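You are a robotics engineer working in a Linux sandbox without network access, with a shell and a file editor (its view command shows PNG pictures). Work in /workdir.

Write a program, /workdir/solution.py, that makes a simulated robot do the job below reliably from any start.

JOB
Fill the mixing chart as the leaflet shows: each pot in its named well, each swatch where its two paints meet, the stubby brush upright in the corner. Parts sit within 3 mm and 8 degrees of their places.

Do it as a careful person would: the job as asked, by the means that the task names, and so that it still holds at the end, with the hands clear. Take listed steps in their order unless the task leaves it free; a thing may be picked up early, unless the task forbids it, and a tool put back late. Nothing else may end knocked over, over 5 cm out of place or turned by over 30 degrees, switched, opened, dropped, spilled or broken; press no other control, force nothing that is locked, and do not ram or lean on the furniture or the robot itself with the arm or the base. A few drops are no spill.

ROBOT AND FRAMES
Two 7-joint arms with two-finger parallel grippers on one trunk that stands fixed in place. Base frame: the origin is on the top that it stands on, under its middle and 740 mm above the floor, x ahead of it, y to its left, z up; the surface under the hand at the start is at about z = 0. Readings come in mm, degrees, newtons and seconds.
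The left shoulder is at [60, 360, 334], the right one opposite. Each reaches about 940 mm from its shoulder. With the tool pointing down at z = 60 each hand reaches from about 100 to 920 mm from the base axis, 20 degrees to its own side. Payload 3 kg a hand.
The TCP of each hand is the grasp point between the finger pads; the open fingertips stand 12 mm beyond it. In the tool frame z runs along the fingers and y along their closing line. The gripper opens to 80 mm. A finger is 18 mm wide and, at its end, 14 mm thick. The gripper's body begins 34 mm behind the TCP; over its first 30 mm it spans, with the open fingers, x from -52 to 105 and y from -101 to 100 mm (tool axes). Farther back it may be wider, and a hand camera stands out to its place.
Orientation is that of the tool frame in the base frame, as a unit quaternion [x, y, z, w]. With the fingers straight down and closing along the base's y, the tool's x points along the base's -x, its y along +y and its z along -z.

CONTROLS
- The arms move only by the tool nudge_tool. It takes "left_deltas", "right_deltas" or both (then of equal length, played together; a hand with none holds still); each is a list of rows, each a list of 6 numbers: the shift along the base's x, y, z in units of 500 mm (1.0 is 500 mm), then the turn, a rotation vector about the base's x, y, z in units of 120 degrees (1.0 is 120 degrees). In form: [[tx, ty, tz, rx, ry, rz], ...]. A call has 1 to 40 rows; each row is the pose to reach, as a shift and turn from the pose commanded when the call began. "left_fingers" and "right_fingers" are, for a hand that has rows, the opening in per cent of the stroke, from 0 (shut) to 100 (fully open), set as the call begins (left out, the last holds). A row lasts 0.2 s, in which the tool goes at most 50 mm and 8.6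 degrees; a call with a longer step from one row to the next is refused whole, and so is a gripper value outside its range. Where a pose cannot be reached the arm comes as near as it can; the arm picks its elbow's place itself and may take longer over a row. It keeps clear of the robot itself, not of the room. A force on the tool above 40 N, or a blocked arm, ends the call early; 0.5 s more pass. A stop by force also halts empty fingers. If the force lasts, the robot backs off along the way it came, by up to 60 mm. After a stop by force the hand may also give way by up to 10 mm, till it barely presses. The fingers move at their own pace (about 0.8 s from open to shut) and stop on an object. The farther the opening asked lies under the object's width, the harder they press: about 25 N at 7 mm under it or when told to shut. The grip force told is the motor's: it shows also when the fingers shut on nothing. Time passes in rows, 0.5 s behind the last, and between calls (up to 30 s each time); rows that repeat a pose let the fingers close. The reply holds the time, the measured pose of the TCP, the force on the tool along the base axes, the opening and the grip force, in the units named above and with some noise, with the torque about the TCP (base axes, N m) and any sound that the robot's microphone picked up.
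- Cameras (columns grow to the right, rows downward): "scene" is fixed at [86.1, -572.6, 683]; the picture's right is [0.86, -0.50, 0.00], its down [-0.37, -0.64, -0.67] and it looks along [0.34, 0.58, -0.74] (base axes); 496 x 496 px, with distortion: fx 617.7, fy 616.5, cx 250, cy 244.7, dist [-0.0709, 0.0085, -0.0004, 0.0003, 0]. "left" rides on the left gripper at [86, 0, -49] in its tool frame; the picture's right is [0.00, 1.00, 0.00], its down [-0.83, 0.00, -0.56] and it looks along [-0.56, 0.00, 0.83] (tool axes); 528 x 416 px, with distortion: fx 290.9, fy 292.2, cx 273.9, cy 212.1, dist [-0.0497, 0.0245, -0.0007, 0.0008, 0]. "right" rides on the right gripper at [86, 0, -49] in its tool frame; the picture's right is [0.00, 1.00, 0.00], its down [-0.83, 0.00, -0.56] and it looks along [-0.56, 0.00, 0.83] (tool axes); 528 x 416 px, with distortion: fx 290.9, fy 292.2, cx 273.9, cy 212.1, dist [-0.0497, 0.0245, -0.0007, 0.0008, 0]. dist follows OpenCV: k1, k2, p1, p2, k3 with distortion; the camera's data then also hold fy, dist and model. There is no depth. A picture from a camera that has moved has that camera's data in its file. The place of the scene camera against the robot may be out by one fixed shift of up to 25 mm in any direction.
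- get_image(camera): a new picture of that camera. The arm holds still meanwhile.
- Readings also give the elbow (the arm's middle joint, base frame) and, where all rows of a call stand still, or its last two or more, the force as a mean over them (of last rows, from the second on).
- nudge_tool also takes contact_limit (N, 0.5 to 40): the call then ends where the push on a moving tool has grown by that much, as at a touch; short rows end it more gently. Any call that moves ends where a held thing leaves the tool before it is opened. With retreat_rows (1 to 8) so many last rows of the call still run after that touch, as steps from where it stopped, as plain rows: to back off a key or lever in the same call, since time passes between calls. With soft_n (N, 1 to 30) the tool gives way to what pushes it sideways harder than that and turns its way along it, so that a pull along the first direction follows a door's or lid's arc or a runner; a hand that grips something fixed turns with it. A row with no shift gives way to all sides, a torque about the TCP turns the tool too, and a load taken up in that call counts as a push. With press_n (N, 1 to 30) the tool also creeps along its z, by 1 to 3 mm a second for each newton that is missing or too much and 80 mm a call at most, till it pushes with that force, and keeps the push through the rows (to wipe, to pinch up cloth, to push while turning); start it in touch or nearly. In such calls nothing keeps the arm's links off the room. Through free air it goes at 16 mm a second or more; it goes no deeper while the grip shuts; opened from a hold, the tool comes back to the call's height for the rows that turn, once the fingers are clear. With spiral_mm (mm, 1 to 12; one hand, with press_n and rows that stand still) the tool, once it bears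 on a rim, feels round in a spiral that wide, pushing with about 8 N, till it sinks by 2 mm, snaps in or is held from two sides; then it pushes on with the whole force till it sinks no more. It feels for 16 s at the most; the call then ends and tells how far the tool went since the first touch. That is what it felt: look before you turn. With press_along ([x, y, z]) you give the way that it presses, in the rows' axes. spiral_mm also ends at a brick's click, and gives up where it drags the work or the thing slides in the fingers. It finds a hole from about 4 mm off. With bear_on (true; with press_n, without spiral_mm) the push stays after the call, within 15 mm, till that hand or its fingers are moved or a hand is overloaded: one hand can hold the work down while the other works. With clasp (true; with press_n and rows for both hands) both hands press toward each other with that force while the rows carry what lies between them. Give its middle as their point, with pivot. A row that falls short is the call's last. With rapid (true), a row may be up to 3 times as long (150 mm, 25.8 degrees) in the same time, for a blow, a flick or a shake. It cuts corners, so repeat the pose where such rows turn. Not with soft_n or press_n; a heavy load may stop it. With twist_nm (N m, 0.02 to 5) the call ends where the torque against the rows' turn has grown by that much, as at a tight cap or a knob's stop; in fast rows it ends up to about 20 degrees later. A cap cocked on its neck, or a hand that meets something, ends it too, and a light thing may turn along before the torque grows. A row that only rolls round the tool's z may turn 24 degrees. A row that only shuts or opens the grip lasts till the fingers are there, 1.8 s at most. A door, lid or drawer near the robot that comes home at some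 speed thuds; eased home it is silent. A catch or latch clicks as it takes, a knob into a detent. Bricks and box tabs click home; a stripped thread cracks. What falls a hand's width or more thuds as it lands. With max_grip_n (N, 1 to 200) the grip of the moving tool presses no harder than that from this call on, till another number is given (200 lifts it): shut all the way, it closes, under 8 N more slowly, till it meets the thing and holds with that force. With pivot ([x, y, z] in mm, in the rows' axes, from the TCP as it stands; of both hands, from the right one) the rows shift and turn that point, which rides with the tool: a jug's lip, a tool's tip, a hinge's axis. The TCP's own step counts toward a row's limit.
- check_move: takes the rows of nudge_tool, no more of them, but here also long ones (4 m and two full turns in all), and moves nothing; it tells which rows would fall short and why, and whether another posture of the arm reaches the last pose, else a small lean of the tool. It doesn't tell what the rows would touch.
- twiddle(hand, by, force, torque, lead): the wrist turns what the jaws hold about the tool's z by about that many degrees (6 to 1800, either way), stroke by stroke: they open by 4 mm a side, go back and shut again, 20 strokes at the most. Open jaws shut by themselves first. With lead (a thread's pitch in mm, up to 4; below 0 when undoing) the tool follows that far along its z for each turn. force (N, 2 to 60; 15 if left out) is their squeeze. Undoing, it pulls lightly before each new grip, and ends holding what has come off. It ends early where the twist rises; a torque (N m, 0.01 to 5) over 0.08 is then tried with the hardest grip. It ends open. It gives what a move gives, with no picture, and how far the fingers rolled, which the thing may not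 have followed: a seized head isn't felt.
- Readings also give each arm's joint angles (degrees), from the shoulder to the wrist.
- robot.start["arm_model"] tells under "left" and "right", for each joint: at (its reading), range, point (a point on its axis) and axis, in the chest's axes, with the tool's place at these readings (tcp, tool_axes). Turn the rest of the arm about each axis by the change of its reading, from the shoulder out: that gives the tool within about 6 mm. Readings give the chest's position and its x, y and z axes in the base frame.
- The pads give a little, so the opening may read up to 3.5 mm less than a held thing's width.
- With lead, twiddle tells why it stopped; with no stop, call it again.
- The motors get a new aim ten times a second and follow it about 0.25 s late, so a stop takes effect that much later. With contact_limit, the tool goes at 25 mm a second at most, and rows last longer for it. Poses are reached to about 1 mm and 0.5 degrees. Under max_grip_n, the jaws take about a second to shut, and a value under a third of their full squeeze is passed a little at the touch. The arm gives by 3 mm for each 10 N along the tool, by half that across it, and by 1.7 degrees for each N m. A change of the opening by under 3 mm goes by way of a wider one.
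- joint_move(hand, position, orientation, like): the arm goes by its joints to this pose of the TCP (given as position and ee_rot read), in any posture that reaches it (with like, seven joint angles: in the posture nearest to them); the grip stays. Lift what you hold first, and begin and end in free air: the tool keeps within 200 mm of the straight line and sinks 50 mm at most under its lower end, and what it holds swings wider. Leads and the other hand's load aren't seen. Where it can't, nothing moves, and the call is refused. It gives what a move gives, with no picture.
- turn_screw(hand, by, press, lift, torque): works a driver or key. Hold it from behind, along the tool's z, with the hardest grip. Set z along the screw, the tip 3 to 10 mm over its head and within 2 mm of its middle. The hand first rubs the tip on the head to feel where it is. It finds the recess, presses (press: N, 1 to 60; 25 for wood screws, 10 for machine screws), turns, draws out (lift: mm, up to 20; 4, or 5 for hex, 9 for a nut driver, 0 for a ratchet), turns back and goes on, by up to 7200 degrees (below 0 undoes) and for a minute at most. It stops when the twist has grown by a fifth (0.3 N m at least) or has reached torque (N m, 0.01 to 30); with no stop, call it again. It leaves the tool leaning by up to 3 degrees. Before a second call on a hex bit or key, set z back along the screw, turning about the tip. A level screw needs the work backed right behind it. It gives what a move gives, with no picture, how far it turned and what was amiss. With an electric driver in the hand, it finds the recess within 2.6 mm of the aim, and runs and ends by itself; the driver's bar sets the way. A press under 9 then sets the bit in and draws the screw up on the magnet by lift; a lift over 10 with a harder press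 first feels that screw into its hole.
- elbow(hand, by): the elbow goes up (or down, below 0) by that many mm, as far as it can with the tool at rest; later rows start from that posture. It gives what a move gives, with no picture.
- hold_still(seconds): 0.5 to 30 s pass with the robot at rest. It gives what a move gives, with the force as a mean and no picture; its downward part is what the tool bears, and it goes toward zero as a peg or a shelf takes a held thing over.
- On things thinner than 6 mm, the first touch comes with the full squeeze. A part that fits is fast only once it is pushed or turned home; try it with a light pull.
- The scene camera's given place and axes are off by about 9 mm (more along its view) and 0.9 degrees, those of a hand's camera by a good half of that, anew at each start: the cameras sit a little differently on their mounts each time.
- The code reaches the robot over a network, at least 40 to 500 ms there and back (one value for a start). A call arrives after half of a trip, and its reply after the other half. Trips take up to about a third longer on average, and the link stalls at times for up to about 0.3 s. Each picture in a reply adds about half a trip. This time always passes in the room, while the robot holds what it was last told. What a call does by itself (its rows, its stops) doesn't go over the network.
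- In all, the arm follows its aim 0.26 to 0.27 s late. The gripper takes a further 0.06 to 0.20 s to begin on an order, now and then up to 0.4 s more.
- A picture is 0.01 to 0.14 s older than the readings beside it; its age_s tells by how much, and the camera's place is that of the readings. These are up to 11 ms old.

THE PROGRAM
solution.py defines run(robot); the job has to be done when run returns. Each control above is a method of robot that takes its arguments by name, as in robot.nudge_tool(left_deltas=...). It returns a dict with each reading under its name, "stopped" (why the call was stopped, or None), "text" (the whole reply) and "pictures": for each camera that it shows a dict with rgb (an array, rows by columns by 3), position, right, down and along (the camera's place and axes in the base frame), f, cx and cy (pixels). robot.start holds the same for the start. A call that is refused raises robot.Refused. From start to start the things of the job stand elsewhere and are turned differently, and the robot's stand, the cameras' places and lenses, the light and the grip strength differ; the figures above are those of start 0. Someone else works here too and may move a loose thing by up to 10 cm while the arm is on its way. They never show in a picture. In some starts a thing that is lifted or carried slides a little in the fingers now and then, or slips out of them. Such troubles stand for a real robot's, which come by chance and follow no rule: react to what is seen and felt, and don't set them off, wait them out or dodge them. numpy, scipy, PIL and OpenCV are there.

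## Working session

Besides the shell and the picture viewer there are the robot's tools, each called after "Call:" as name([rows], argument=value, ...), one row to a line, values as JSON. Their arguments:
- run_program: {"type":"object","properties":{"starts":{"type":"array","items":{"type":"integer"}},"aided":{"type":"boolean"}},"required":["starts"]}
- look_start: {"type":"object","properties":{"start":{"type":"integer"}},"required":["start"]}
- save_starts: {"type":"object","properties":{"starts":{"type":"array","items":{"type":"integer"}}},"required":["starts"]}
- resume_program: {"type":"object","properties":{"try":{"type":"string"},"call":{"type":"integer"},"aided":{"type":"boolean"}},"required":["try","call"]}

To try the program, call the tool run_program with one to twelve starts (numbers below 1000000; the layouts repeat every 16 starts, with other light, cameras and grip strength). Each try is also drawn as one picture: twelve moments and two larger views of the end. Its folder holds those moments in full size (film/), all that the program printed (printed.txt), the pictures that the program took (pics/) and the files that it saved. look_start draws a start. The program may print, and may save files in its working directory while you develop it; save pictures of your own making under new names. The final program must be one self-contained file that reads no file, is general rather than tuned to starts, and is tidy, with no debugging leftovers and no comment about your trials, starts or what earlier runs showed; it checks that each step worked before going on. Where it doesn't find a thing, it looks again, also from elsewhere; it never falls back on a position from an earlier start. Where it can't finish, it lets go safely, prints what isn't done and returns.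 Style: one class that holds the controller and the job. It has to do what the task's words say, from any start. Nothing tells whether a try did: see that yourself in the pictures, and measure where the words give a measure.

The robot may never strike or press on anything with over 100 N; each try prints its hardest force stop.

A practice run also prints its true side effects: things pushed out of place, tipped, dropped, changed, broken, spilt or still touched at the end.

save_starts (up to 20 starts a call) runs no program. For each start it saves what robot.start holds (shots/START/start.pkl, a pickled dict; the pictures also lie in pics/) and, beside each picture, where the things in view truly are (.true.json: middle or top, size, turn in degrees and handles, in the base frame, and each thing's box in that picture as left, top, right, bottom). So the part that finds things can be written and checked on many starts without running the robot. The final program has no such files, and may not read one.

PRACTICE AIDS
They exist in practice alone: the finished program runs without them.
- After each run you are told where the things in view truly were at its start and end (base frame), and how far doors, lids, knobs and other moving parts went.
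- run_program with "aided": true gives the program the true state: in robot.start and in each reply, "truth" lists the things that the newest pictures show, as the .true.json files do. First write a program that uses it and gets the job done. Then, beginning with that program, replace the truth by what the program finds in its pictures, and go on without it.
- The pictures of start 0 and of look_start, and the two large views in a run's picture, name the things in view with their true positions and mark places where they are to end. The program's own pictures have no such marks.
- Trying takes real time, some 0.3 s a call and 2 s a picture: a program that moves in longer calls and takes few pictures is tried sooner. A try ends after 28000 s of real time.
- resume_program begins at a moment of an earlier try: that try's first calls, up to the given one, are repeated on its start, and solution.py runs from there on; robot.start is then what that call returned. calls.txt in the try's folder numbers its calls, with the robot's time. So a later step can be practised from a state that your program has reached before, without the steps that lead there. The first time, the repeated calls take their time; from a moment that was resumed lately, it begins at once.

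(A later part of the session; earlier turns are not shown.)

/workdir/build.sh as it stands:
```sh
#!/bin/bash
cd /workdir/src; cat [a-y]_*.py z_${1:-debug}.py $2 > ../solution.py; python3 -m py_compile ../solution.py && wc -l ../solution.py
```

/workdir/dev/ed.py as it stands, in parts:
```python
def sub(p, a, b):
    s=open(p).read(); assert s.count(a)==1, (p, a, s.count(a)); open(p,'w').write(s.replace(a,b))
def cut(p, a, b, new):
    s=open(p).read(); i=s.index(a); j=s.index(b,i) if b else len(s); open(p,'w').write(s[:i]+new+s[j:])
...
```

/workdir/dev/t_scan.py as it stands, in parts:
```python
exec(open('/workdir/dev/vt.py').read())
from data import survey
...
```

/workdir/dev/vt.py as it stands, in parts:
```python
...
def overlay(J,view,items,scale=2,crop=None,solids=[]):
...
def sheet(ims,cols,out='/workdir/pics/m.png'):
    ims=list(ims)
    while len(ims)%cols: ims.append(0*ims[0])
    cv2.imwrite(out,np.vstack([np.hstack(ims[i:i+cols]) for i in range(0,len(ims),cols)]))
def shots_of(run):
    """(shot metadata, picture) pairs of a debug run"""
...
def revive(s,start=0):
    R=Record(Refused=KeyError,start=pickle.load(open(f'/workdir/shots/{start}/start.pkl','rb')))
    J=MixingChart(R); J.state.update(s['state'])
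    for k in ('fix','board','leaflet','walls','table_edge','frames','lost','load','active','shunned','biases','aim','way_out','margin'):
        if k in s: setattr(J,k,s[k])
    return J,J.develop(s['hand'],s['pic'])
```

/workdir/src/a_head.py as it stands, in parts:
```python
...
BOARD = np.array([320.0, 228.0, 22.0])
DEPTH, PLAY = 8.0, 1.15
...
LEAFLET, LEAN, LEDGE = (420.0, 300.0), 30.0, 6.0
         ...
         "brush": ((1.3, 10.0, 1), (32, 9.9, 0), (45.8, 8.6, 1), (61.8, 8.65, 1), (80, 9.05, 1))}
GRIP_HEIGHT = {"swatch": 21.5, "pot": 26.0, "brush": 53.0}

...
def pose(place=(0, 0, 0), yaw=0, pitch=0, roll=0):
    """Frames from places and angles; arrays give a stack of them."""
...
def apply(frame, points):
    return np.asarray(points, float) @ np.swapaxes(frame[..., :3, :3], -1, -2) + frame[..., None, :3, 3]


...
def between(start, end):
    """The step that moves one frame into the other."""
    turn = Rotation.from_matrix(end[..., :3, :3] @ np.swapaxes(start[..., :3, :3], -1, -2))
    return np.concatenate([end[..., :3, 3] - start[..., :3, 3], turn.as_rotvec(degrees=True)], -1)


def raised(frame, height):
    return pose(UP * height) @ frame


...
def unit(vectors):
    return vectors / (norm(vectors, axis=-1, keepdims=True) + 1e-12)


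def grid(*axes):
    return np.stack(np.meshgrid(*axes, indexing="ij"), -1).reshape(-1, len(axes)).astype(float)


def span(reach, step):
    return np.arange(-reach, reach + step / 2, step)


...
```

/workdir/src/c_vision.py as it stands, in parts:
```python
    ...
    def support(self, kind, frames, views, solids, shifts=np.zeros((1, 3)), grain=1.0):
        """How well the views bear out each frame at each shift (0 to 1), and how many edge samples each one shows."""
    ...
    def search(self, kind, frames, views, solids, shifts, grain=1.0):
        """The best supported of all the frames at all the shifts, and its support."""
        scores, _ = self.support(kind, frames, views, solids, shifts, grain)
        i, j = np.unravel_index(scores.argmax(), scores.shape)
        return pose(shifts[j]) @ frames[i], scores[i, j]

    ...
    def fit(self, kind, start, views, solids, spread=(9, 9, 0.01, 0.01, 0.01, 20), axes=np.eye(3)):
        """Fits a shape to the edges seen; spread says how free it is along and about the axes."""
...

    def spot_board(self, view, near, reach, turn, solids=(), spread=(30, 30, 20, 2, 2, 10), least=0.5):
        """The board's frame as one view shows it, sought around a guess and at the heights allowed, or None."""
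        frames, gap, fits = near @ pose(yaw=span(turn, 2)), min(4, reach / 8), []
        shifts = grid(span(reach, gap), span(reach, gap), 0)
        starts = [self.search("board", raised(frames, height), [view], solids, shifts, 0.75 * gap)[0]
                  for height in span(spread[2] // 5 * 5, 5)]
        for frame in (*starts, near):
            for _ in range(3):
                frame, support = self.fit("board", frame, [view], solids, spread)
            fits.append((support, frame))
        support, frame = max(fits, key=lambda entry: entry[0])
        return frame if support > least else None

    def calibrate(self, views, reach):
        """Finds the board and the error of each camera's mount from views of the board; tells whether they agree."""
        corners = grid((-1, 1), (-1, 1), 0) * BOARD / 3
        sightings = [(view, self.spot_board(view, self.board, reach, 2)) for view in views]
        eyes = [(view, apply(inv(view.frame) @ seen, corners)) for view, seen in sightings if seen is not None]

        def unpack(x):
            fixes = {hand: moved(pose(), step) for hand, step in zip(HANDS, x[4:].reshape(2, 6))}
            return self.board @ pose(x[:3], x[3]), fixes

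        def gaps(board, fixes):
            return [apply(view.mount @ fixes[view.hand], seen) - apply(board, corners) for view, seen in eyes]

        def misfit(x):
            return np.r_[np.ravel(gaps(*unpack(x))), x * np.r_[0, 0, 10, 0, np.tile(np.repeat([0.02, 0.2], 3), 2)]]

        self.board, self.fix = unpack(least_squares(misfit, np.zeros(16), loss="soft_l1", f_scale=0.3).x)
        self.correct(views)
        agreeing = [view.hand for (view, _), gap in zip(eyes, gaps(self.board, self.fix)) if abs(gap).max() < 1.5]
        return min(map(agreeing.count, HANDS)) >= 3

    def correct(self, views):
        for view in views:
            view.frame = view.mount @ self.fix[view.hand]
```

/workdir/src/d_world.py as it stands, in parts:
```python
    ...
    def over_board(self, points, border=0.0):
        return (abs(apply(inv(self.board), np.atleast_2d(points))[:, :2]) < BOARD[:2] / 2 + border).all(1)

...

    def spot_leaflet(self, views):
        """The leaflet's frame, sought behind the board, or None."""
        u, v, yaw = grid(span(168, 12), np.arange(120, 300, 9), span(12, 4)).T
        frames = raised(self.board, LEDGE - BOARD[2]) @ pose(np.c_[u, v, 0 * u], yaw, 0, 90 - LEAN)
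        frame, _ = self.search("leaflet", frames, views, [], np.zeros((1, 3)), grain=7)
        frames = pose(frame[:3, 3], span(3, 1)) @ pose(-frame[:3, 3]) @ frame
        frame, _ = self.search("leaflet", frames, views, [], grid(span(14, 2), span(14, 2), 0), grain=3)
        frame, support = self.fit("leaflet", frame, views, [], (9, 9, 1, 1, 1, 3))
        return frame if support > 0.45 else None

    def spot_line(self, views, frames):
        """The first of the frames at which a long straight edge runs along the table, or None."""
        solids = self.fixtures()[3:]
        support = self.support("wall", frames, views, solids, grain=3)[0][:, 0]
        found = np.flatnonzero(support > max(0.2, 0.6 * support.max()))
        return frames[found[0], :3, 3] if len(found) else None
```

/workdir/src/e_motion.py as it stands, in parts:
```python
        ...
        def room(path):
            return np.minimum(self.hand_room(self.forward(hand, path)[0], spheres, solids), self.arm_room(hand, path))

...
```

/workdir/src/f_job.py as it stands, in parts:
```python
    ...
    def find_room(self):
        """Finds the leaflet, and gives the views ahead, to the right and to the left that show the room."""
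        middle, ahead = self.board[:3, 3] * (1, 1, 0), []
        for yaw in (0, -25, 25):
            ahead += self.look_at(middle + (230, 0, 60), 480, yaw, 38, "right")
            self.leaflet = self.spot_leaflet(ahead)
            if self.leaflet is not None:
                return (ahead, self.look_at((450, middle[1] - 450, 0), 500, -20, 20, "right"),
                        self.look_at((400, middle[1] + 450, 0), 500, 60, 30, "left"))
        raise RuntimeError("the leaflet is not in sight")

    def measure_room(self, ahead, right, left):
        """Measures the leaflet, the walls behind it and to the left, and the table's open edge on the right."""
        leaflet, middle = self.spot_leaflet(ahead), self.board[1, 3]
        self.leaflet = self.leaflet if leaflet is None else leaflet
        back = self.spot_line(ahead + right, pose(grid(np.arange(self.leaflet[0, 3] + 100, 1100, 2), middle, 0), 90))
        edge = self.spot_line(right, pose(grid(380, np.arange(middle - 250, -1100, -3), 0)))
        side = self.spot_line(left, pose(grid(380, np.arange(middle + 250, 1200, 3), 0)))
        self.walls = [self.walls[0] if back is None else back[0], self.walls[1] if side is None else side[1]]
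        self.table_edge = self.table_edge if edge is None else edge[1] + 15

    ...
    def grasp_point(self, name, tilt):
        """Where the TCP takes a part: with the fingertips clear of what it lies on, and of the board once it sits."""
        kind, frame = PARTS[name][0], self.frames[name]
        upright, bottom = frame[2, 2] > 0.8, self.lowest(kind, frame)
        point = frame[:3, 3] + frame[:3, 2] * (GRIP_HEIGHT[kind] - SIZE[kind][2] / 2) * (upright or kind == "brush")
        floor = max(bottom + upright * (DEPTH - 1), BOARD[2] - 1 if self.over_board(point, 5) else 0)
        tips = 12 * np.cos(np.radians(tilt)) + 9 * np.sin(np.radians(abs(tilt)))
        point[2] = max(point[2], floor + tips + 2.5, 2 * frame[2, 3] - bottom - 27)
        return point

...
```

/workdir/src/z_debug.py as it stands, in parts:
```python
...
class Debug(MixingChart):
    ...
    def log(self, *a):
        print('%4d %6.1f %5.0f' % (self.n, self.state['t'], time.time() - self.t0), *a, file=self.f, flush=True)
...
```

View /workdir/pics/m.png

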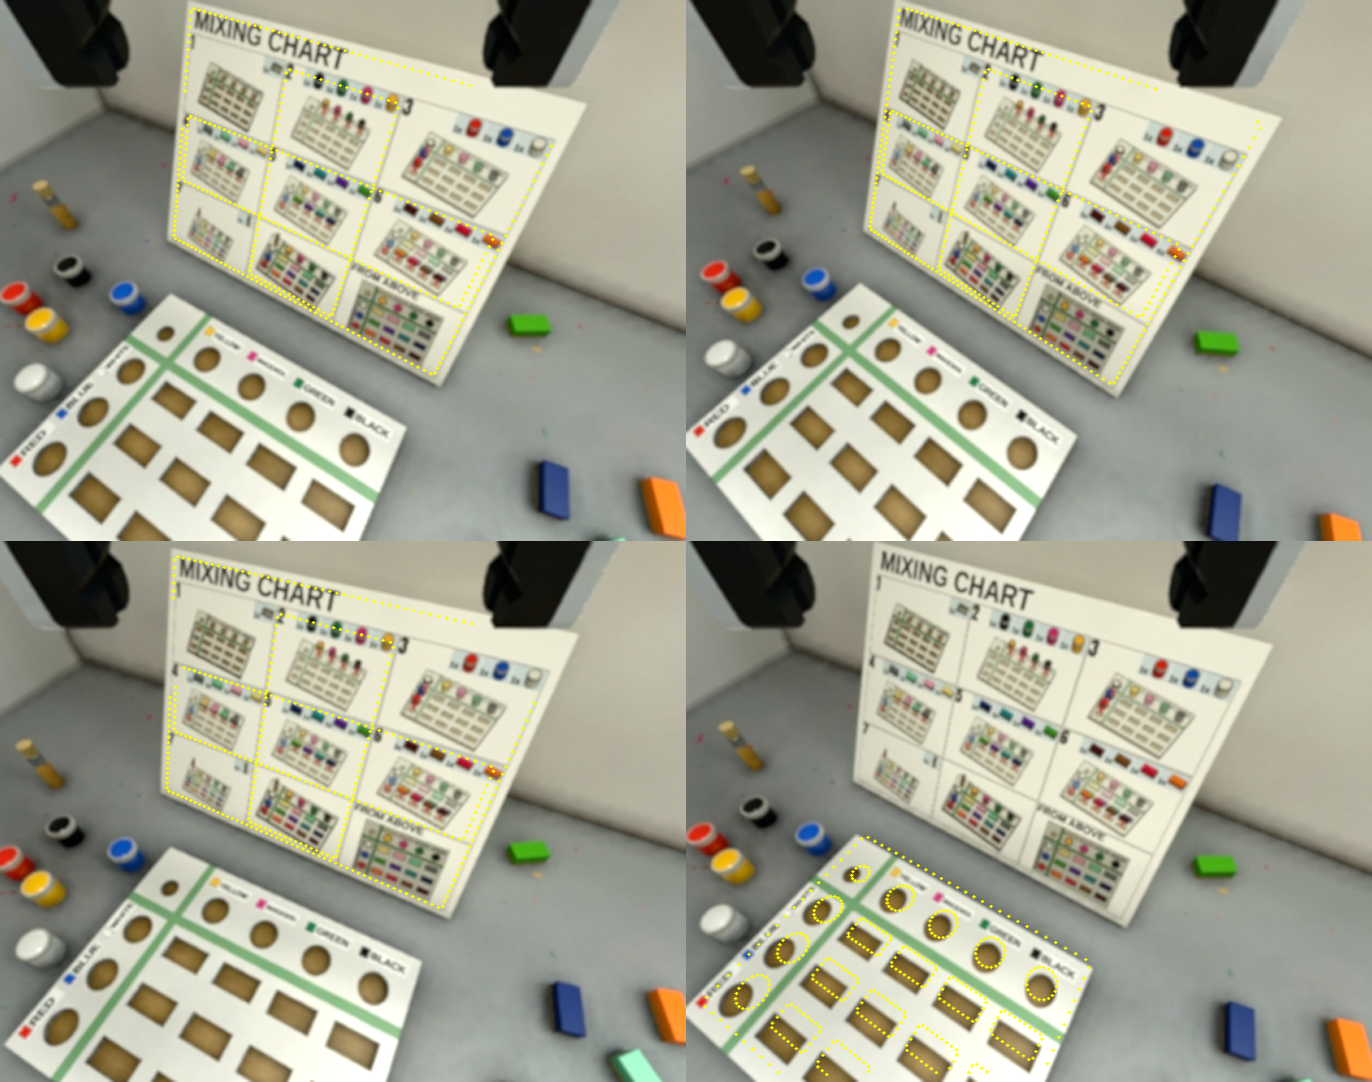

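```bash
cd /workdir && ls runs/*/pics 2>/dev/null | grep -c png; ls -d runs/*/pics | tail; cat > /tmp/a.py <<'E'
exec(open('/workdir/dev/vt.py').read())
S=shots_of('024_start144')
V=[]
for s in S:
    J,v=revive(s,0); V.append(v)
for v in V:
    b=J.spot_board(v,J.board,32,2); print('board',between(J.board,b), J.support('board',b[None],[v],[])[0])
V=V[1:]
ims=[]
for k in (1,2,3):
    views=V[k-1:k]
    u, v, yaw = grid(span(168, 12), np.arange(120, 300, 9), span(12, 4)).T
    frames = raised(J.board, LEDGE - BOARD[2]) @ pose(np.c_[u, v, 0 * u], yaw, 0, 90 - LEAN)
    f1, s1 = J.search("leaflet", frames, views, [], np.zeros((1, 3)), grain=7)
    frames = pose(f1[:3, 3], span(3, 1)) @ pose(-f1[:3, 3]) @ f1
    t=time.time(); best=(0,None)
    for d in span(32,8):
        sight=unit(views[0].frame[:3,3]-apply(f1,[(0,150,0)])[0])
        f2, s2 = J.search("leaflet", pose(sight*d)@frames, views, [], grid(span(14, 2), span(14, 2), 0), grain=3)
        f3, s3 = J.fit("leaflet", f2, views, [], (9, 9, 3, 1, 1, 3))
        print(k,d,between(pose(roll=60,yaw=-90),f3),round(s2,2),round(s3,2))
        if s3>best[0]: best=(s3,f3)
    print(time.time()-t)
    ims.append(overlay(J,V[k-1],[('leaflet',best[1])],scale=1.3))
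sheet(ims[:2],2)
E
python3 /tmp/a.py
```

```text
8
runs/002_start1/pics
runs/024_start144/pics
board [ 0.   -0.   18.06  0.   -0.19 -0.  ] [[0.56]]
board [-10.27  -3.08  16.52   0.14  -0.15   0.01] [[0.68]]
board [-10.65  -3.89  16.51   0.18  -0.09   0.02] [[0.67]]
board [-9.99 -2.38 16.63  0.12 -0.12  0.05] [[0.65]]
1 -32.0 [545.02 211.25 -15.13  -1.68  -0.82  -4.14] 0.4 0.32
1 -24.0 [538.07 211.25 -11.92  -1.09   0.44  -3.12] 0.39 0.33
1 -16.0 [534.41 210.74  -6.65   0.95   0.36   0.45] 0.38 0.34
1 -8.0 [529.44 211.79   1.34   0.22  -0.09  -0.77] 0.42 0.39
1 0.0 [543.6  215.27   5.21   0.71  -1.84  -0.78] 0.54 0.42
1 8.0 [539.82 213.19   9.24   1.48   0.18   1.84] 0.6 0.48
1 16.0 [525.84 205.31  24.23   0.26   1.44  -0.96] 0.8 0.74
1 24.0 [525.97 205.19  24.12   0.26   1.32  -0.91] 0.87 0.74
1 32.0 [518.37 200.43  26.87  -0.34   0.62  -1.4 ] 0.72 0.52
0.21978378295898438
2 -32.0 [543.35 211.63 -14.88  -1.67  -0.83  -4.  ] 0.4 0.32
2 -24.0 [537.24 211.51  -8.5   -1.06   0.72  -2.91] 0.4 0.31
2 -16.0 [528.76 203.82   0.15  -1.13   0.09  -1.3 ] 0.39 0.29
2 -8.0 [528.39 211.65   1.3    0.15   0.08  -0.69] 0.43 0.38
2 0.0 [542.39 215.94   5.08   0.94  -1.76  -0.69] 0.55 0.42
2 8.0 [536.77 212.55  10.42   0.97   0.46   1.41] 0.61 0.51
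2 16.0 [527.73 205.37  22.88  -1.11   0.47  -2.39] 0.7 0.6
2 24.0 [525.97 204.64  23.65   0.34   1.04  -0.76] 0.88 0.74
2 32.0 [526.79 204.46  22.95   0.48   0.55  -0.46] 0.73 0.75
0.22783160209655762
3 -32.0 [550.18 229.3  -11.26  -0.83   1.58   0.1 ] 0.36 0.26
3 -24.0 [551.45 230.33  -5.91  -0.44   0.45  -1.51] 0.34 0.29
3 -16.0 [548.6  209.87  -2.25  -0.39  -0.36  -1.5 ] 0.36 0.32
3 -8.0 [547.88 210.05  -0.88  -0.12  -0.73  -1.26] 0.37 0.31
3 0.0 [544.62 214.51   5.4    0.95  -2.27  -0.49] 0.48 0.43
3 8.0 [542.16 213.87  10.56   0.25   1.24  -0.76] 0.56 0.43
3 16.0 [536.34 210.85  18.64   0.82  -0.05   0.45] 0.65 0.55
3 24.0 [525.92 205.69  24.66   0.21   1.56  -0.95] 0.87 0.73
3 32.0 [525.44 206.88  25.34  -0.42   0.36  -1.34] 0.82 0.69
0.20815277099609375
```

```bash
cd /workdir && sed -n 312,345p runs/023_start146/log.txt | cut -c1-220; echo; sed -n 304,330p runs/023_start147/log.txt | cut -c1-220; echo; sed -n 464,486p runs/023_start147/log.txt | cut -c1-220; echo; sed -n 530,566p runs/023_start149/log.txt | cut -c1-220
```

```text
 268  558.2  1043   jm right [ 339.9 -369.9  470.8] y-0 t-0 err 0.8 dq 1.0 [ -1. -51.  -1. 141.  -0.  89.  -2.] w 29.2 arm [31.] 
 269  561.1  1045   jm left [483.8 109.6 336.5] y-55 t0 err 0.5 dq 2.0 [ 29. -10.   2. 129.   0.  61. -24.] w 37.2 arm [54.] 
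 270  563.3  1046   jm left [ 330.  -172.3   71.4] y-110 t0 err 0.4 dq 2.0 [ 61.  32.   2. 116.  -2.  32. -45.] w 37.2 arm [34.] 
 271  564.6  1046   fingers 38.0 37.2 0.0 F [-0.2, 0.5, -1.0]
 273  565.9  1048   look left 51
 273  565.9  1048   track navy swatch loose ok [ 1.08 -0.34 -0.    0.    0.    0.55] sup 0.86
 273  565.9  1048   track violet swatch loose ok [ 0.2  -0.14 -0.   -0.    0.   -0.48] sup 0.82
 273  565.9  1048 TRACK mint swatch loose ok [ 2.83  2.    0.    0.   -0.    0.05] sup 0.87
 273  565.9  1048   track orange swatch loose ok [ 1.55  0.83  0.   -0.    0.    0.64] sup 0.77
 274  567.5  1049   sl [ 333.1 -170.5   71.5] err [ 0.04  0.45 -0.1   0.09  0.07  0.01]  F [0.4, 0.5, 0.0] dq 0.0 w 37.2 
 275  570.2  1050   sl [ 333.1 -170.5   21.5] err [ 0.34  1.75 -1.3   0.16 -0.03  0.01] 5 F [0.8, 0.4, 0.0] dq 7.0 w 37.2 
 276  572.0  1051   fingers 0 21.1 39.8 F [-0.3, 0.8, 0.7]
 277  574.1  1053   sl [ 333.1 -170.1   71.5] err [ 0.05 -0.69  0.2   0.05  0.07  0.01]  F [0.8, -0.5, -0.7] dq 6.0 w 21.1 
 278  576.1  1055   jm left [369.5  10.7  83.8] y-90 t-0 err 0.9 dq 2.0 [ 46.  15.   2. 144.  -0.  22. -41.] w 21.1 arm [50.] 
 280  577.4  1057   look left 52
 280  577.4  1059 GAUGE mint swatch ok [-0.5 -0.8  0.1 -0.   0.7  0.3] 0.81
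 280  577.4  1059 BOARD [0.72 0.01 0.01] 0.92 dz 0.03
 281  580.7  1061   sl [369.   10.5  45.6] err [-0.58 -1.65 -1.19  0.1  -0.02 -0.03] 6 F [0.5, 0.4, -0.2] dq 7.0 w 21.1 
 282  582.7  1063 STOP nudge_tool stopped in row 6 (left hand): the force on the tool passed its limit at 40 N (the readings are from after the stop); the commanded pose is now the measured one [0.8, 0.3, 0.7] [368.6   9
 282  582.7  1063   sl [369.   10.5  31.6] err [-0.38 -0.65  2.71 -0.07 -0.02 -0.03] 3.5 F [0.8, 0.3, 0.7] dq 2.0 w 21.1 stopped in row 6 (
 282  582.7  1063   peck [-0.67  0.37  0.21] [ 0.3 -0.8  0.7]
 282  582.7  1063 INSERT mint swatch left True 1 [-0.67  0.37  0.21] [368.6   9.8  34.3] y-90 t1
 283  584.3  1064   fingers 29.6 29.3 0.2 F [0.4, -0.1, -0.4]
 284  585.5  1065   sl [368.9  10.3  84.1] err [-1.48 -0.09 -1.2  -0.05 -0.01 -0.03]  F [-0.1, 0.0, -0.3] dq 8.0 w 29.3 
 286  586.7  1066   look left 53
 286  586.7  1068 BOARD [-0.19 -0.07 -0.04] 0.91 dz -0.09
 286  586.7  1068 TRACK mint swatch seated ok [-0.24 -0.06 -0.    0.    0.   -0.48] sup 0.80
 286  586.7  1078 PLAN grey swatch [ 147. -116.   10.] [-0. -0.  1.] ('left', '[ 147.  -116.3   21.5] y-91 t-0', 38, 'final', False)
 287  592.5  1081   jm left [ 147.3 -116.1   71.8] y-91 t0 err 0.5 dq 0.0 [ 80.  19.  -0. 140.   0.  22. -11.] w 29.3 arm [13.] 
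 288  594.1  1082   fingers 38.0 38.2 0.2 F [-0.2, 0.3, 0.9]
 290  595.3  1084   look left 54
 290  595.3  1085   track navy swatch loose ok [ 0.27  0.19  0.    0.    0.   -0.14] sup 0.84
 290  595.3  1085 TRACK grey swatch loose ok [ 0.45 -0.39 -0.    0.    0.    0.02] sup 0.76
 291  596.9  1086   sl [ 147.4 -116.7   71.5] err [-0.11  0.6   0.2   0.16 -0.   -0.06]  F [0.1, 1.0, -0.3] dq 0.0 w 38.2 

 256  548.2  1062   sl [321.4 131.9  46.2] err [-0.16  0.    1.43 -0.21 -0.13 -0.1 ] 6 F [0.3, -0.3, -0.8] dq 9.0 w 43.0 
 257  550.0  1063   sl [321.4 131.9  32.2] err [ 0.24  0.4   8.53 -0.21 -0.24  0.01] 3.5 F [1.9, -0.2, -0.2] dq 2.0 w 43.0 stopped in row 5 (
 257  550.0  1063   peck [-0.28 -0.36  6.03] [-1.9   0.19 -0.2 ]
 258  550.9  1064   sl [320.4 131.9  46.2] err [-0.36 -0.21  0.53  0.36 -0.01  0.01] 6 F [-0.2, -0.5, 0.4] dq 2.0 w 43.0 
 259  552.4  1065   sl [320.4 131.9  32.2] err [ 0.14 -0.21  9.93  0.25 -0.01  0.01] 3.5 F [0.8, -0.5, 0.7] dq 1.0 w 43.0 stopped in row 4 (
 259  552.4  1065   peck [0.86 0.16 7.43] [-0.8   0.49  0.7 ]
 260  553.4  1066   sl [322.6 131.6  46.2] err [-1.01 -0.34  0.03  0.36 -0.01  0.01] 6 F [-0.5, -0.4, -0.5] dq 1.0 w 43.0 
 261  554.9  1067   sl [322.6 131.6  32.2] err [-0.81 -0.44  8.53  0.36 -0.01  0.01] 3.5 F [-0.6, 0.7, -0.3] dq 1.0 w 43.0 stopped in row 4 (
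 261  554.9  1067   peck [-0.45  0.63  6.03] [ 0.6 -0.7 -0.3]
 262  556.1  1068   sl [322.9 131.9  46.2] err [-0.16  0.11  0.53 -0.21 -0.24 -0.1 ] 6 F [0.1, -0.2, -1.4] dq 1.0 w 43.0 
 263  557.7  1069   sl [322.9 131.9  32.2] err [ 0.04 -0.09  8.93 -0.1  -0.13  0.01] 3.5 F [-0.2, 0.4, 0.0] dq 1.0 w 43.0 stopped in row 4 (
 263  557.7  1069   peck [-1.56  0.11  6.43] [ 0.2 -0.4  0. ]
 264  561.2  1073 STOP nudge_tool stopped in row 2 (left hand): the force on the tool passed its limit at 40 N (the readings are from after the stop); the commanded pose is now the measured one [0.1, -0.1, 1.0] [321.7 13
 264  561.2  1073 INSERT cream swatch left True 4 [-0.39  0.34 -0.17] [321.7 131.6  34.5] y-0 t-0
 265  563.0  1075   fingers 51.5 50.9 0.0 F [0.0, -0.2, -1.1]
 266  564.4  1076   sl [321.7 131.6  84.8] err [-0.4  1.3 -0.2  0.   0.   0. ]  F [0.2, 0.1, 0.4] dq 12.0 w 50.9 
 268  565.5  1078   look left 45
 268  565.5  1079 BOARD [-0.11  0.16  0.02] 0.92 dz 0.04
 268  565.5  1080 TRACK cream swatch seated ok [-0.41 -0.47 -0.   -0.    0.    0.09] sup 0.77
 268  565.5  1088 PLAN pale pink swatch [111.  65.  10.] [0. 0. 1.] ('right', '[111.2  65.   23.4] y-133 t-15', 38, 'final', False)
 269  570.7  1092   jm left [420.4 231.  272.2] y-0 t0 err 0.5 dq 0.0 [ 20. -24.  -1. 153.   0.  51.  19.] w 50.9 arm [40.] 
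 270  572.6  1093   jm left [340.2 369.8 469.8] y-0 t-0 err 0.3 dq 0.0 [ -2. -51.  -0. 141.   0.  90.  -2.] w 50.9 arm [31.] 
 271  575.4  1094   jm right [368.7 -87.  299.1] y116 t-3 err 0.7 dq 1.0 [ 36. -18.   4. 141.   6.  63. -80.] w 36.9 arm [48.] 
 272  578.2  1096   jm right [110.5  65.3  73. ] y-133 t-15 err 0.9 dq 1.0 [  76.   16.    5.  142.   12.   36. -156.] w 36.9 arm [9.] 
 273  579.5  1096   fingers 38.0 36.9 0.1 F [0.1, 0.4, 0.9]
 275  580.8  1098   look right 46
 275  580.8  1099 TRACK pale pink swatch loose ok [-1.11 -0.72 -0.    0.   -0.   -0.18] sup 0.85

 379  781.2  1417 TRACK violet swatch loose ok [ 0.26 -0.2   0.    0.    0.   -0.26] sup 0.85
 380  782.7  1418   sl [ 476.7 -338.2   71.5] err [-0.03  0.45 -0.5  -0.2   0.12  0.13]  F [0.2, -0.2, -1.2] dq 0.0 w 38.1 
 381  785.5  1420   sl [ 476.7 -338.2   21.5] err [-0.23  0.85 -0.7  -0.02 -0.26  0.03] 5 F [0.3, 0.1, -0.1] dq 10.0 w 38.1 
 382  787.0  1423   fingers 0 21.2 41.3 F [-0.6, -0.9, 0.0]
 383  788.4  1425   sl [ 476.7 -337.9   71.5] err [-0.77  0.64  0.4  -0.01 -0.19  0.12]  F [0.2, 0.3, -0.1] dq 10.0 w 21.2 
 384  791.0  1428   jm right [ 437.9 -130.1   77.2] y14 t-0 err 0.7 dq 1.0 [ 31.  13.   0. 148.   0.  18.  17.] w 21.2 arm [51.] 
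 385  793.0  1430   jm right [297.6  41.4  84.5] y90 t-0 err 0.4 dq 2.0 [ 58.  15.   2. 144.  -1.  21. -29.] w 21.2 arm [50.] 
 386  794.1  1432   jm right [270.   69.5  84.2] y90 t-0 err 0.4 dq 3.0 [ 61.  16.   3. 142.  -2.  22. -24.] w 21.2 arm [49.] 
 388  795.3  1435   look right 62
 388  795.3  1436 GAUGE violet swatch ok [ 0.   0.5 -0.   0.2 -0.1  0.3] 0.77
 388  795.3  1437 BOARD [-0.17 -0.05  0.03] 0.91 dz 0.26
 389  798.8  1440   sl [269.   70.1  45.8] err [-0.64  0.67  0.07 -0.03  0.04 -0.04] 6 F [0.7, 0.5, -0.1] dq 6.0 w 21.2 
 390  800.9  1442 STOP nudge_tool stopped in row 6 (right hand): the force on the tool passed its limit at 40 N (the readings are from after the stop); the commanded pose is now the measured one [-0.4, -0.6, 0.7] [268.7 
 390  800.9  1442   sl [269.   70.1  31.8] err [-0.34  0.17  2.47 -0.03  0.04  0.12] 3.5 F [-0.4, -0.6, 0.7] dq 2.0 w 21.2 stopped in row 6 (
 390  800.9  1442   peck [-0.91 -0.35 -0.03] [ 0.6 -0.4  0.7]
 390  800.9  1442 INSERT violet swatch right True 1 [-0.91 -0.35 -0.03] [268.7  70.3  34.3] y90 t-0
 391  802.4  1443   fingers 29.7 30.2 0.0 F [0.5, 0.1, 0.9]
 392  803.5  1444   sl [269.   70.2  84.3] err [-2.05 -1.38 -1.18 -0.02  0.03 -0.07]  F [-0.4, -0.2, 0.0] dq 8.0 w 30.2 
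 394  804.7  1446   look right 63
 394  804.7  1446 BOARD [ 0.15 -0.1  -0.01] 0.91 dz 0.24
 394  804.7  1447 TRACK violet swatch seated ok [-0.44  0.37  0.    0.   -0.    0.27] sup 0.83
 394  804.7  1452 PLAN teal swatch [ 382. -249.   10.] [ 0. -0.  1.] ('right', '[ 382.3 -249.1   21.5] y76 t0', 38, 'final', False)
 395  808.9  1454   jm right [ 382.4 -249.3   72. ] y76 t-0 err 0.5 dq 2.0 [ 21.   4.  -2. 166.   1.  10. -58.] w 30.2 arm [56.] 

 436  821.4  1515   sl [ 296.5 -309.4   21.5] err [ 1.59  0.64 -1.3  -0.05 -0.1   0.04] 5 F [-0.8, 0.5, -0.7] dq 6.0 w 38.2 
 437  823.0  1516   fingers 0 21.4 31.2 F [0.8, -0.6, 1.0]
 438  824.2  1517   sl [ 296.9 -309.3   71.5] err [0.19 0.48 0.7  0.01 0.03 0.03]  F [-0.9, 0.0, -0.2] dq 6.0 w 21.4 
 439  826.0  1519   jm left [ 334.2 -168.5   81.5] y-70 t0 err 0.9 dq 1.0 [ 61.  30.   2. 117.  -2.  33.  -7.] w 21.1 arm [36.] 
 440  827.6  1520   jm left [317.8  -3.6  83.6] y-90 t0 err 1.0 dq 2.0 [ 53.  13.   2. 147.  -2.  20. -34.] w 21.1 arm [52.] 
 442  828.7  1522   look left 70
 442  828.7  1523 GAUGE navy swatch ok [-1.2  1.5  0.   0.1  0.4 -0.3] 0.76
 442  828.7  1523 BOARD [-0.42  0.01 -0.03] 0.93 dz -0.18
 443  831.6  1525   sl [319.3  -4.2  45.7] err [-0.43 -0.26 -0.67 -0.1   0.07  0.19] 6 F [-0.2, -0.1, -0.1] dq 7.0 w 21.1 
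 444  833.0  1527   sl [319.3  -4.2  31.7] err [ 0.57 -0.56  9.53 -0.1   0.07  0.19] 3.5 F [-0.5, 0.9, 0.6] dq 1.0 w 21.1 stopped in row 4 (
 444  833.0  1527   peck [-1.58 -0.81  7.03] [0.9 0.5 0.6]
 445  833.8  1527   sl [319.3  -3.5  45.7] err [ 1.17 -0.21  0.03 -0.1   0.07  0.19] 6 F [0.0, 0.1, -1.0] dq 1.0 w 21.1 
 446  835.1  1528   sl [319.3  -3.5  31.7] err [ 0.27 -0.41  9.53 -0.1   0.07  0.19] 3.5 F [0.3, -0.6, -0.8] dq 1.0 w 21.1 stopped in row 4 (
 446  835.1  1528   peck [-0.68 -0.51  7.03] [-0.6 -0.3 -0.8]
 447  835.8  1529   sl [319.1  -3.   45.7] err [-0.38 -0.81  0.03 -0.1   0.07  0.19] 6 F [-0.6, -0.1, -0.6] dq 1.0 w 21.1 
 448  837.2  1530   sl [319.1  -3.   31.7] err [ 0.82  0.09  9.63 -0.1   0.07 -0.37] 3.5 F [-0.3, 0.1, 1.6] dq 1.0 w 21.1 stopped in row 4 (
 448  837.2  1530   peck [ 0.33 -0.81  7.13] [0.1 0.3 1.6]
 449  838.0  1531   sl [318.8  -5.   45.7] err [ 0.57 -0.01  1.53 -0.1   0.07 -0.37] 6 F [0.3, 0.5, 0.5] dq 1.0 w 21.1 
 450  839.3  1532   sl [318.8  -5.   31.7] err [ 0.47 -0.31 10.13 -0.02  0.15 -0.29] 3.5 F [0.0, 1.1, 0.1] dq 1.0 w 21.1 stopped in row 4 (
 450  839.3  1532   peck [-2.05 -0.19  7.63] [ 1.1 -0.   0.1]
 451  843.0  1536 STOP nudge_tool stopped in row 2 (left hand): it sank and bears again, or is held from two sides; the commanded pose is now the measured one [0.7, -0.1, 0.7] [319.1  -4.4  34.2] y-90 t0
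 451  843.0  1536 INSERT navy swatch left True 4 [-1.17 -0.01  0.03] [319.1  -4.4  34.2] y-90 t0
 452  843.9  1537 STOP nudge_tool stopped in row 2 (left hand): the force on the tool passed its limit at 40 N (the readings are from after the stop); the commanded pose is now the measured one [0.6, 0.4, -0.2] [319.   -
 452  843.9  1537   fingers 29.6 29.4 0.2 F [0.6, 0.4, -0.2]
 453  844.9  1537   sl [319.1  -4.4  84. ] err [-0.1   0.3  -0.55  0.   -0.    0.08]  F [-0.1, -0.4, -0.2] dq 9.0 w 34.0 
 455  846.0  1539   look left 71
 455  846.0  1540 BOARD [ 0.08  0.14 -0.  ] 0.9 dz -0.30
 455  846.0  1540 TRACK navy swatch seated ok [ 0.06 -0.65  0.    0.   -0.   -0.07] sup 0.84
 455  846.0  1547 PLAN orange swatch [145. -40.  10.] [0. 0. 1.] ('right', '[144.6 -39.5  21.5] y126 t0', 60, 'final', False)
 456  849.7  1549   jm left [442.6 176.4 298.6] y-45 t0 err 0.4 dq 1.0 [ 24. -19.   2. 144.  -1.  55. -18.] w 34.0 arm [46.] 
 457  851.6  1550   jm left [339.8 370.2 469.7] y0 t0 err 0.4 dq 0.0 [ -2. -51.   0. 141.  -0.  90.  -2.] w 34.0 arm [31.] 
 458  853.5  1551   jm right [ 365.9 -132.1  261.6] y63 t0 err 0.6 dq 0.0 [ 37. -24.   0. 154.  -0.  50. -26.] w 29.3 arm [41.] 
 459  855.3  1552   jm right [144.8 -39.   72.1] y126 t0 err 0.8 dq 9.0 [ 66.   3.   8. 167.  -3.  10. -49.] w 29.3 arm [26.] 
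 460  856.9  1553   fingers 60.0 60.3 0.0 F [0.2, 0.2, -0.2]
 462  858.0  1555   look right 72
 462  858.0  1555 TRACK orange swatch loose ok [ 2.31 -2.51 -0.    0.    0.   -0.48] sup 0.89
 463  859.0  1556   sl [146.9 -42.1  71.5] err [ 1.08  0.56 -0.7   0.26 -0.   -0.14]  F [0.2, 0.6, 0.4] dq 1.0 w 60.3 
```

```bash
cd /workdir && cat > /tmp/b.py <<'E'
import glob,re,numpy as np
np.set_printoptions(precision=1,suppress=True,linewidth=170)
Z=[];F=[]
for f in sorted(glob.glob('runs/0[12]*/log.txt')):
    if f<'runs/015': continue
    L=open(f).read().split('\n'); stop=False
    cal=None
    for l in L:
        if 'passed its limit' in l: stop=True
        if 'GAUGE' in l: stop=False
        m=re.search(r'INSERT .* swatch \w+ True \d+ \[.*?\] \[(.*?)\] y\S+ t(\S+)',l)
        if m and abs(float(m.group(2)))<3: Z.append((float(m.group(1).split()[2]),stop))
        if 'CAL True' in l: cal=l
    if cal:
        for a in re.findall(r'array\(\[(.*?)\]\)',cal): F.append([float(x) for x in a.split(',')])
Z=np.array(Z);F=np.array(F)
print(len(Z),np.histogram(Z[:,0],[0,34,34.25,34.55,35,35.5,36,36.5,37,38,60]),Z[Z[:,1]>0])
print(len(F),F.std(0),abs(F).max(0)); print(np.sort(abs(F[:,2]))[-12:])
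E
python3 /tmp/b.py; cat dev/ed.py; cat runs/023_start147/printed.txt
```

```text
642 (array([  0,   1,  15,  71, 129, 182, 109,  57,  49,  29]), array([ 0. , 34. , 34.2, 34.5, 35. , 35.5, 36. , 36.5, 37. , 38. , 60. ])) [[34.3  1. ]
 [34.5  1. ]
 [34.3  1. ]]
82 [3.8 2.9 6.2 0.4 0.3 0.4] [ 8.2  7.7 16.6  0.9  0.7  1.3]
[10.  11.3 12.3 12.3 12.4 12.4 12.6 12.8 12.8 15.7 15.7 16.6]
def sub(p, a, b):
    s=open(p).read(); assert s.count(a)==1, (p, a, s.count(a)); open(p,'w').write(s.replace(a,b))
def cut(p, a, b, new):
    s=open(p).read(); i=s.index(a); j=s.index(b,i) if b else len(s); open(p,'w').write(s[:i]+new+s[j:])
H,I,V,W,M,J,D=['/workdir/src/'+x+'.py' for x in 'a_head b_init c_vision d_world e_motion f_job z_debug'.split()]
The chart is complete.
calls 577 real 1853 MB 301 pecks 37 ['193:right arm refuses way', '202:right arm refuses way']
```

```bash
cd /workdir && cat > /tmp/e.py <<'E'
exec(open('/workdir/dev/ed.py').read())
cut(W,'    def spot_leaflet','    def spot_line','''    def spot_leaflet(self, views, slack):
        """The leaflet's frame, sought behind the board, or None; the cameras may be off by slack along their view."""
        u, v, yaw = grid(span(168, 12), np.arange(120, 300, 9), span(12, 4)).T
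        frames = raised(self.board, LEDGE - BOARD[2]) @ pose(np.c_[u, v, 0 * u], yaw, 0, 90 - LEAN)
        frame, _ = self.search("leaflet", frames, views, [], np.zeros((1, 3)), grain=7)
        sight = unit(views[0].frame[:3, 3] - apply(frame, [(0, LEAFLET[1] / 2, 0)]))
        depth, yaw = grid(span(slack, 8), span(3, 1)).T
        frames = pose(frame[:3, 3] + np.outer(depth, sight), yaw) @ pose(-frame[:3, 3]) @ frame
        frame, _ = self.search("leaflet", frames, views, [], grid(span(14, 2), span(14, 2), 0), grain=3)
        frame, support = self.fit("leaflet", frame, views, [], (9, 9, 1 + slack / 16, 1, 1, 3))
        return frame if support > 0.45 else None

''')
sub(J,'''            self.leaflet = self.spot_leaflet(ahead)
''','''            self.leaflet = self.spot_leaflet(ahead, 40) if ahead else None
''')
sub(J,'''        """Measures the leaflet, the walls behind it and to the left, and the table's open edge on the right."""
        leaflet, middle = self.spot_leaflet(ahead), self.board[1, 3]
        self.leaflet = self.leaflet if leaflet is None else leaflet
''','''        """Measures the walls behind the leaflet and to the left, and the table's open edge on the right."""
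        middle = self.board[1, 3]
''')
sub(J,'''        self.correct(views)
        self.measure_room(*room)
''','''        self.correct(views)
        leaflet = self.spot_leaflet(room[0], 0)
        self.leaflet = self.leaflet if leaflet is None else leaflet
        self.measure_room(*room)
''')
sub(V,'spread=(30, 30, 20, 2, 2, 10)','spread=(30, 30, 25, 2, 2, 10)')
sub(H,'"swatch": 21.5,','"swatch": 22.5,')
sub(J,'floor = max(bottom + upright * (DEPTH - 1), BOARD[2] - 1 if self.over_board(point, 5) else 0)','floor = max(bottom + upright * DEPTH, BOARD[2] if self.over_board(point, 5) else 0)')
E
python3 /tmp/e.py && ./build.sh && cat > /tmp/a.py <<'E'
exec(open('/workdir/dev/vt.py').read())
S=shots_of('024_start144')
V=[]
for s in S:
    J,v=revive(s,0); V.append(v)
for k in (1,2,3):
    t=time.time(); f=J.spot_leaflet(V[k:k+1],40); print(between(pose(roll=60,yaw=-90),f),J.support('leaflet',f[None],V[k:k+1],[])[0],time.time()-t)
E
python3 /tmp/a.py; awk 'length>120' src/[a-y]_*.py; df -h /workdir | tail -1
```

```text
1460 ../solution.py
[525.78 205.27  24.3    0.23   1.5   -0.99] [[0.74]] 1.6000158786773682
[525.67 204.7   23.9    0.29   1.27  -0.87] [[0.74]] 1.4653711318969727
[525.94 205.68  24.62   0.22   1.55  -0.95] [[0.73]] 0.943162202835083
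/dev/vda        252G  1.9G   80G   3% /
```

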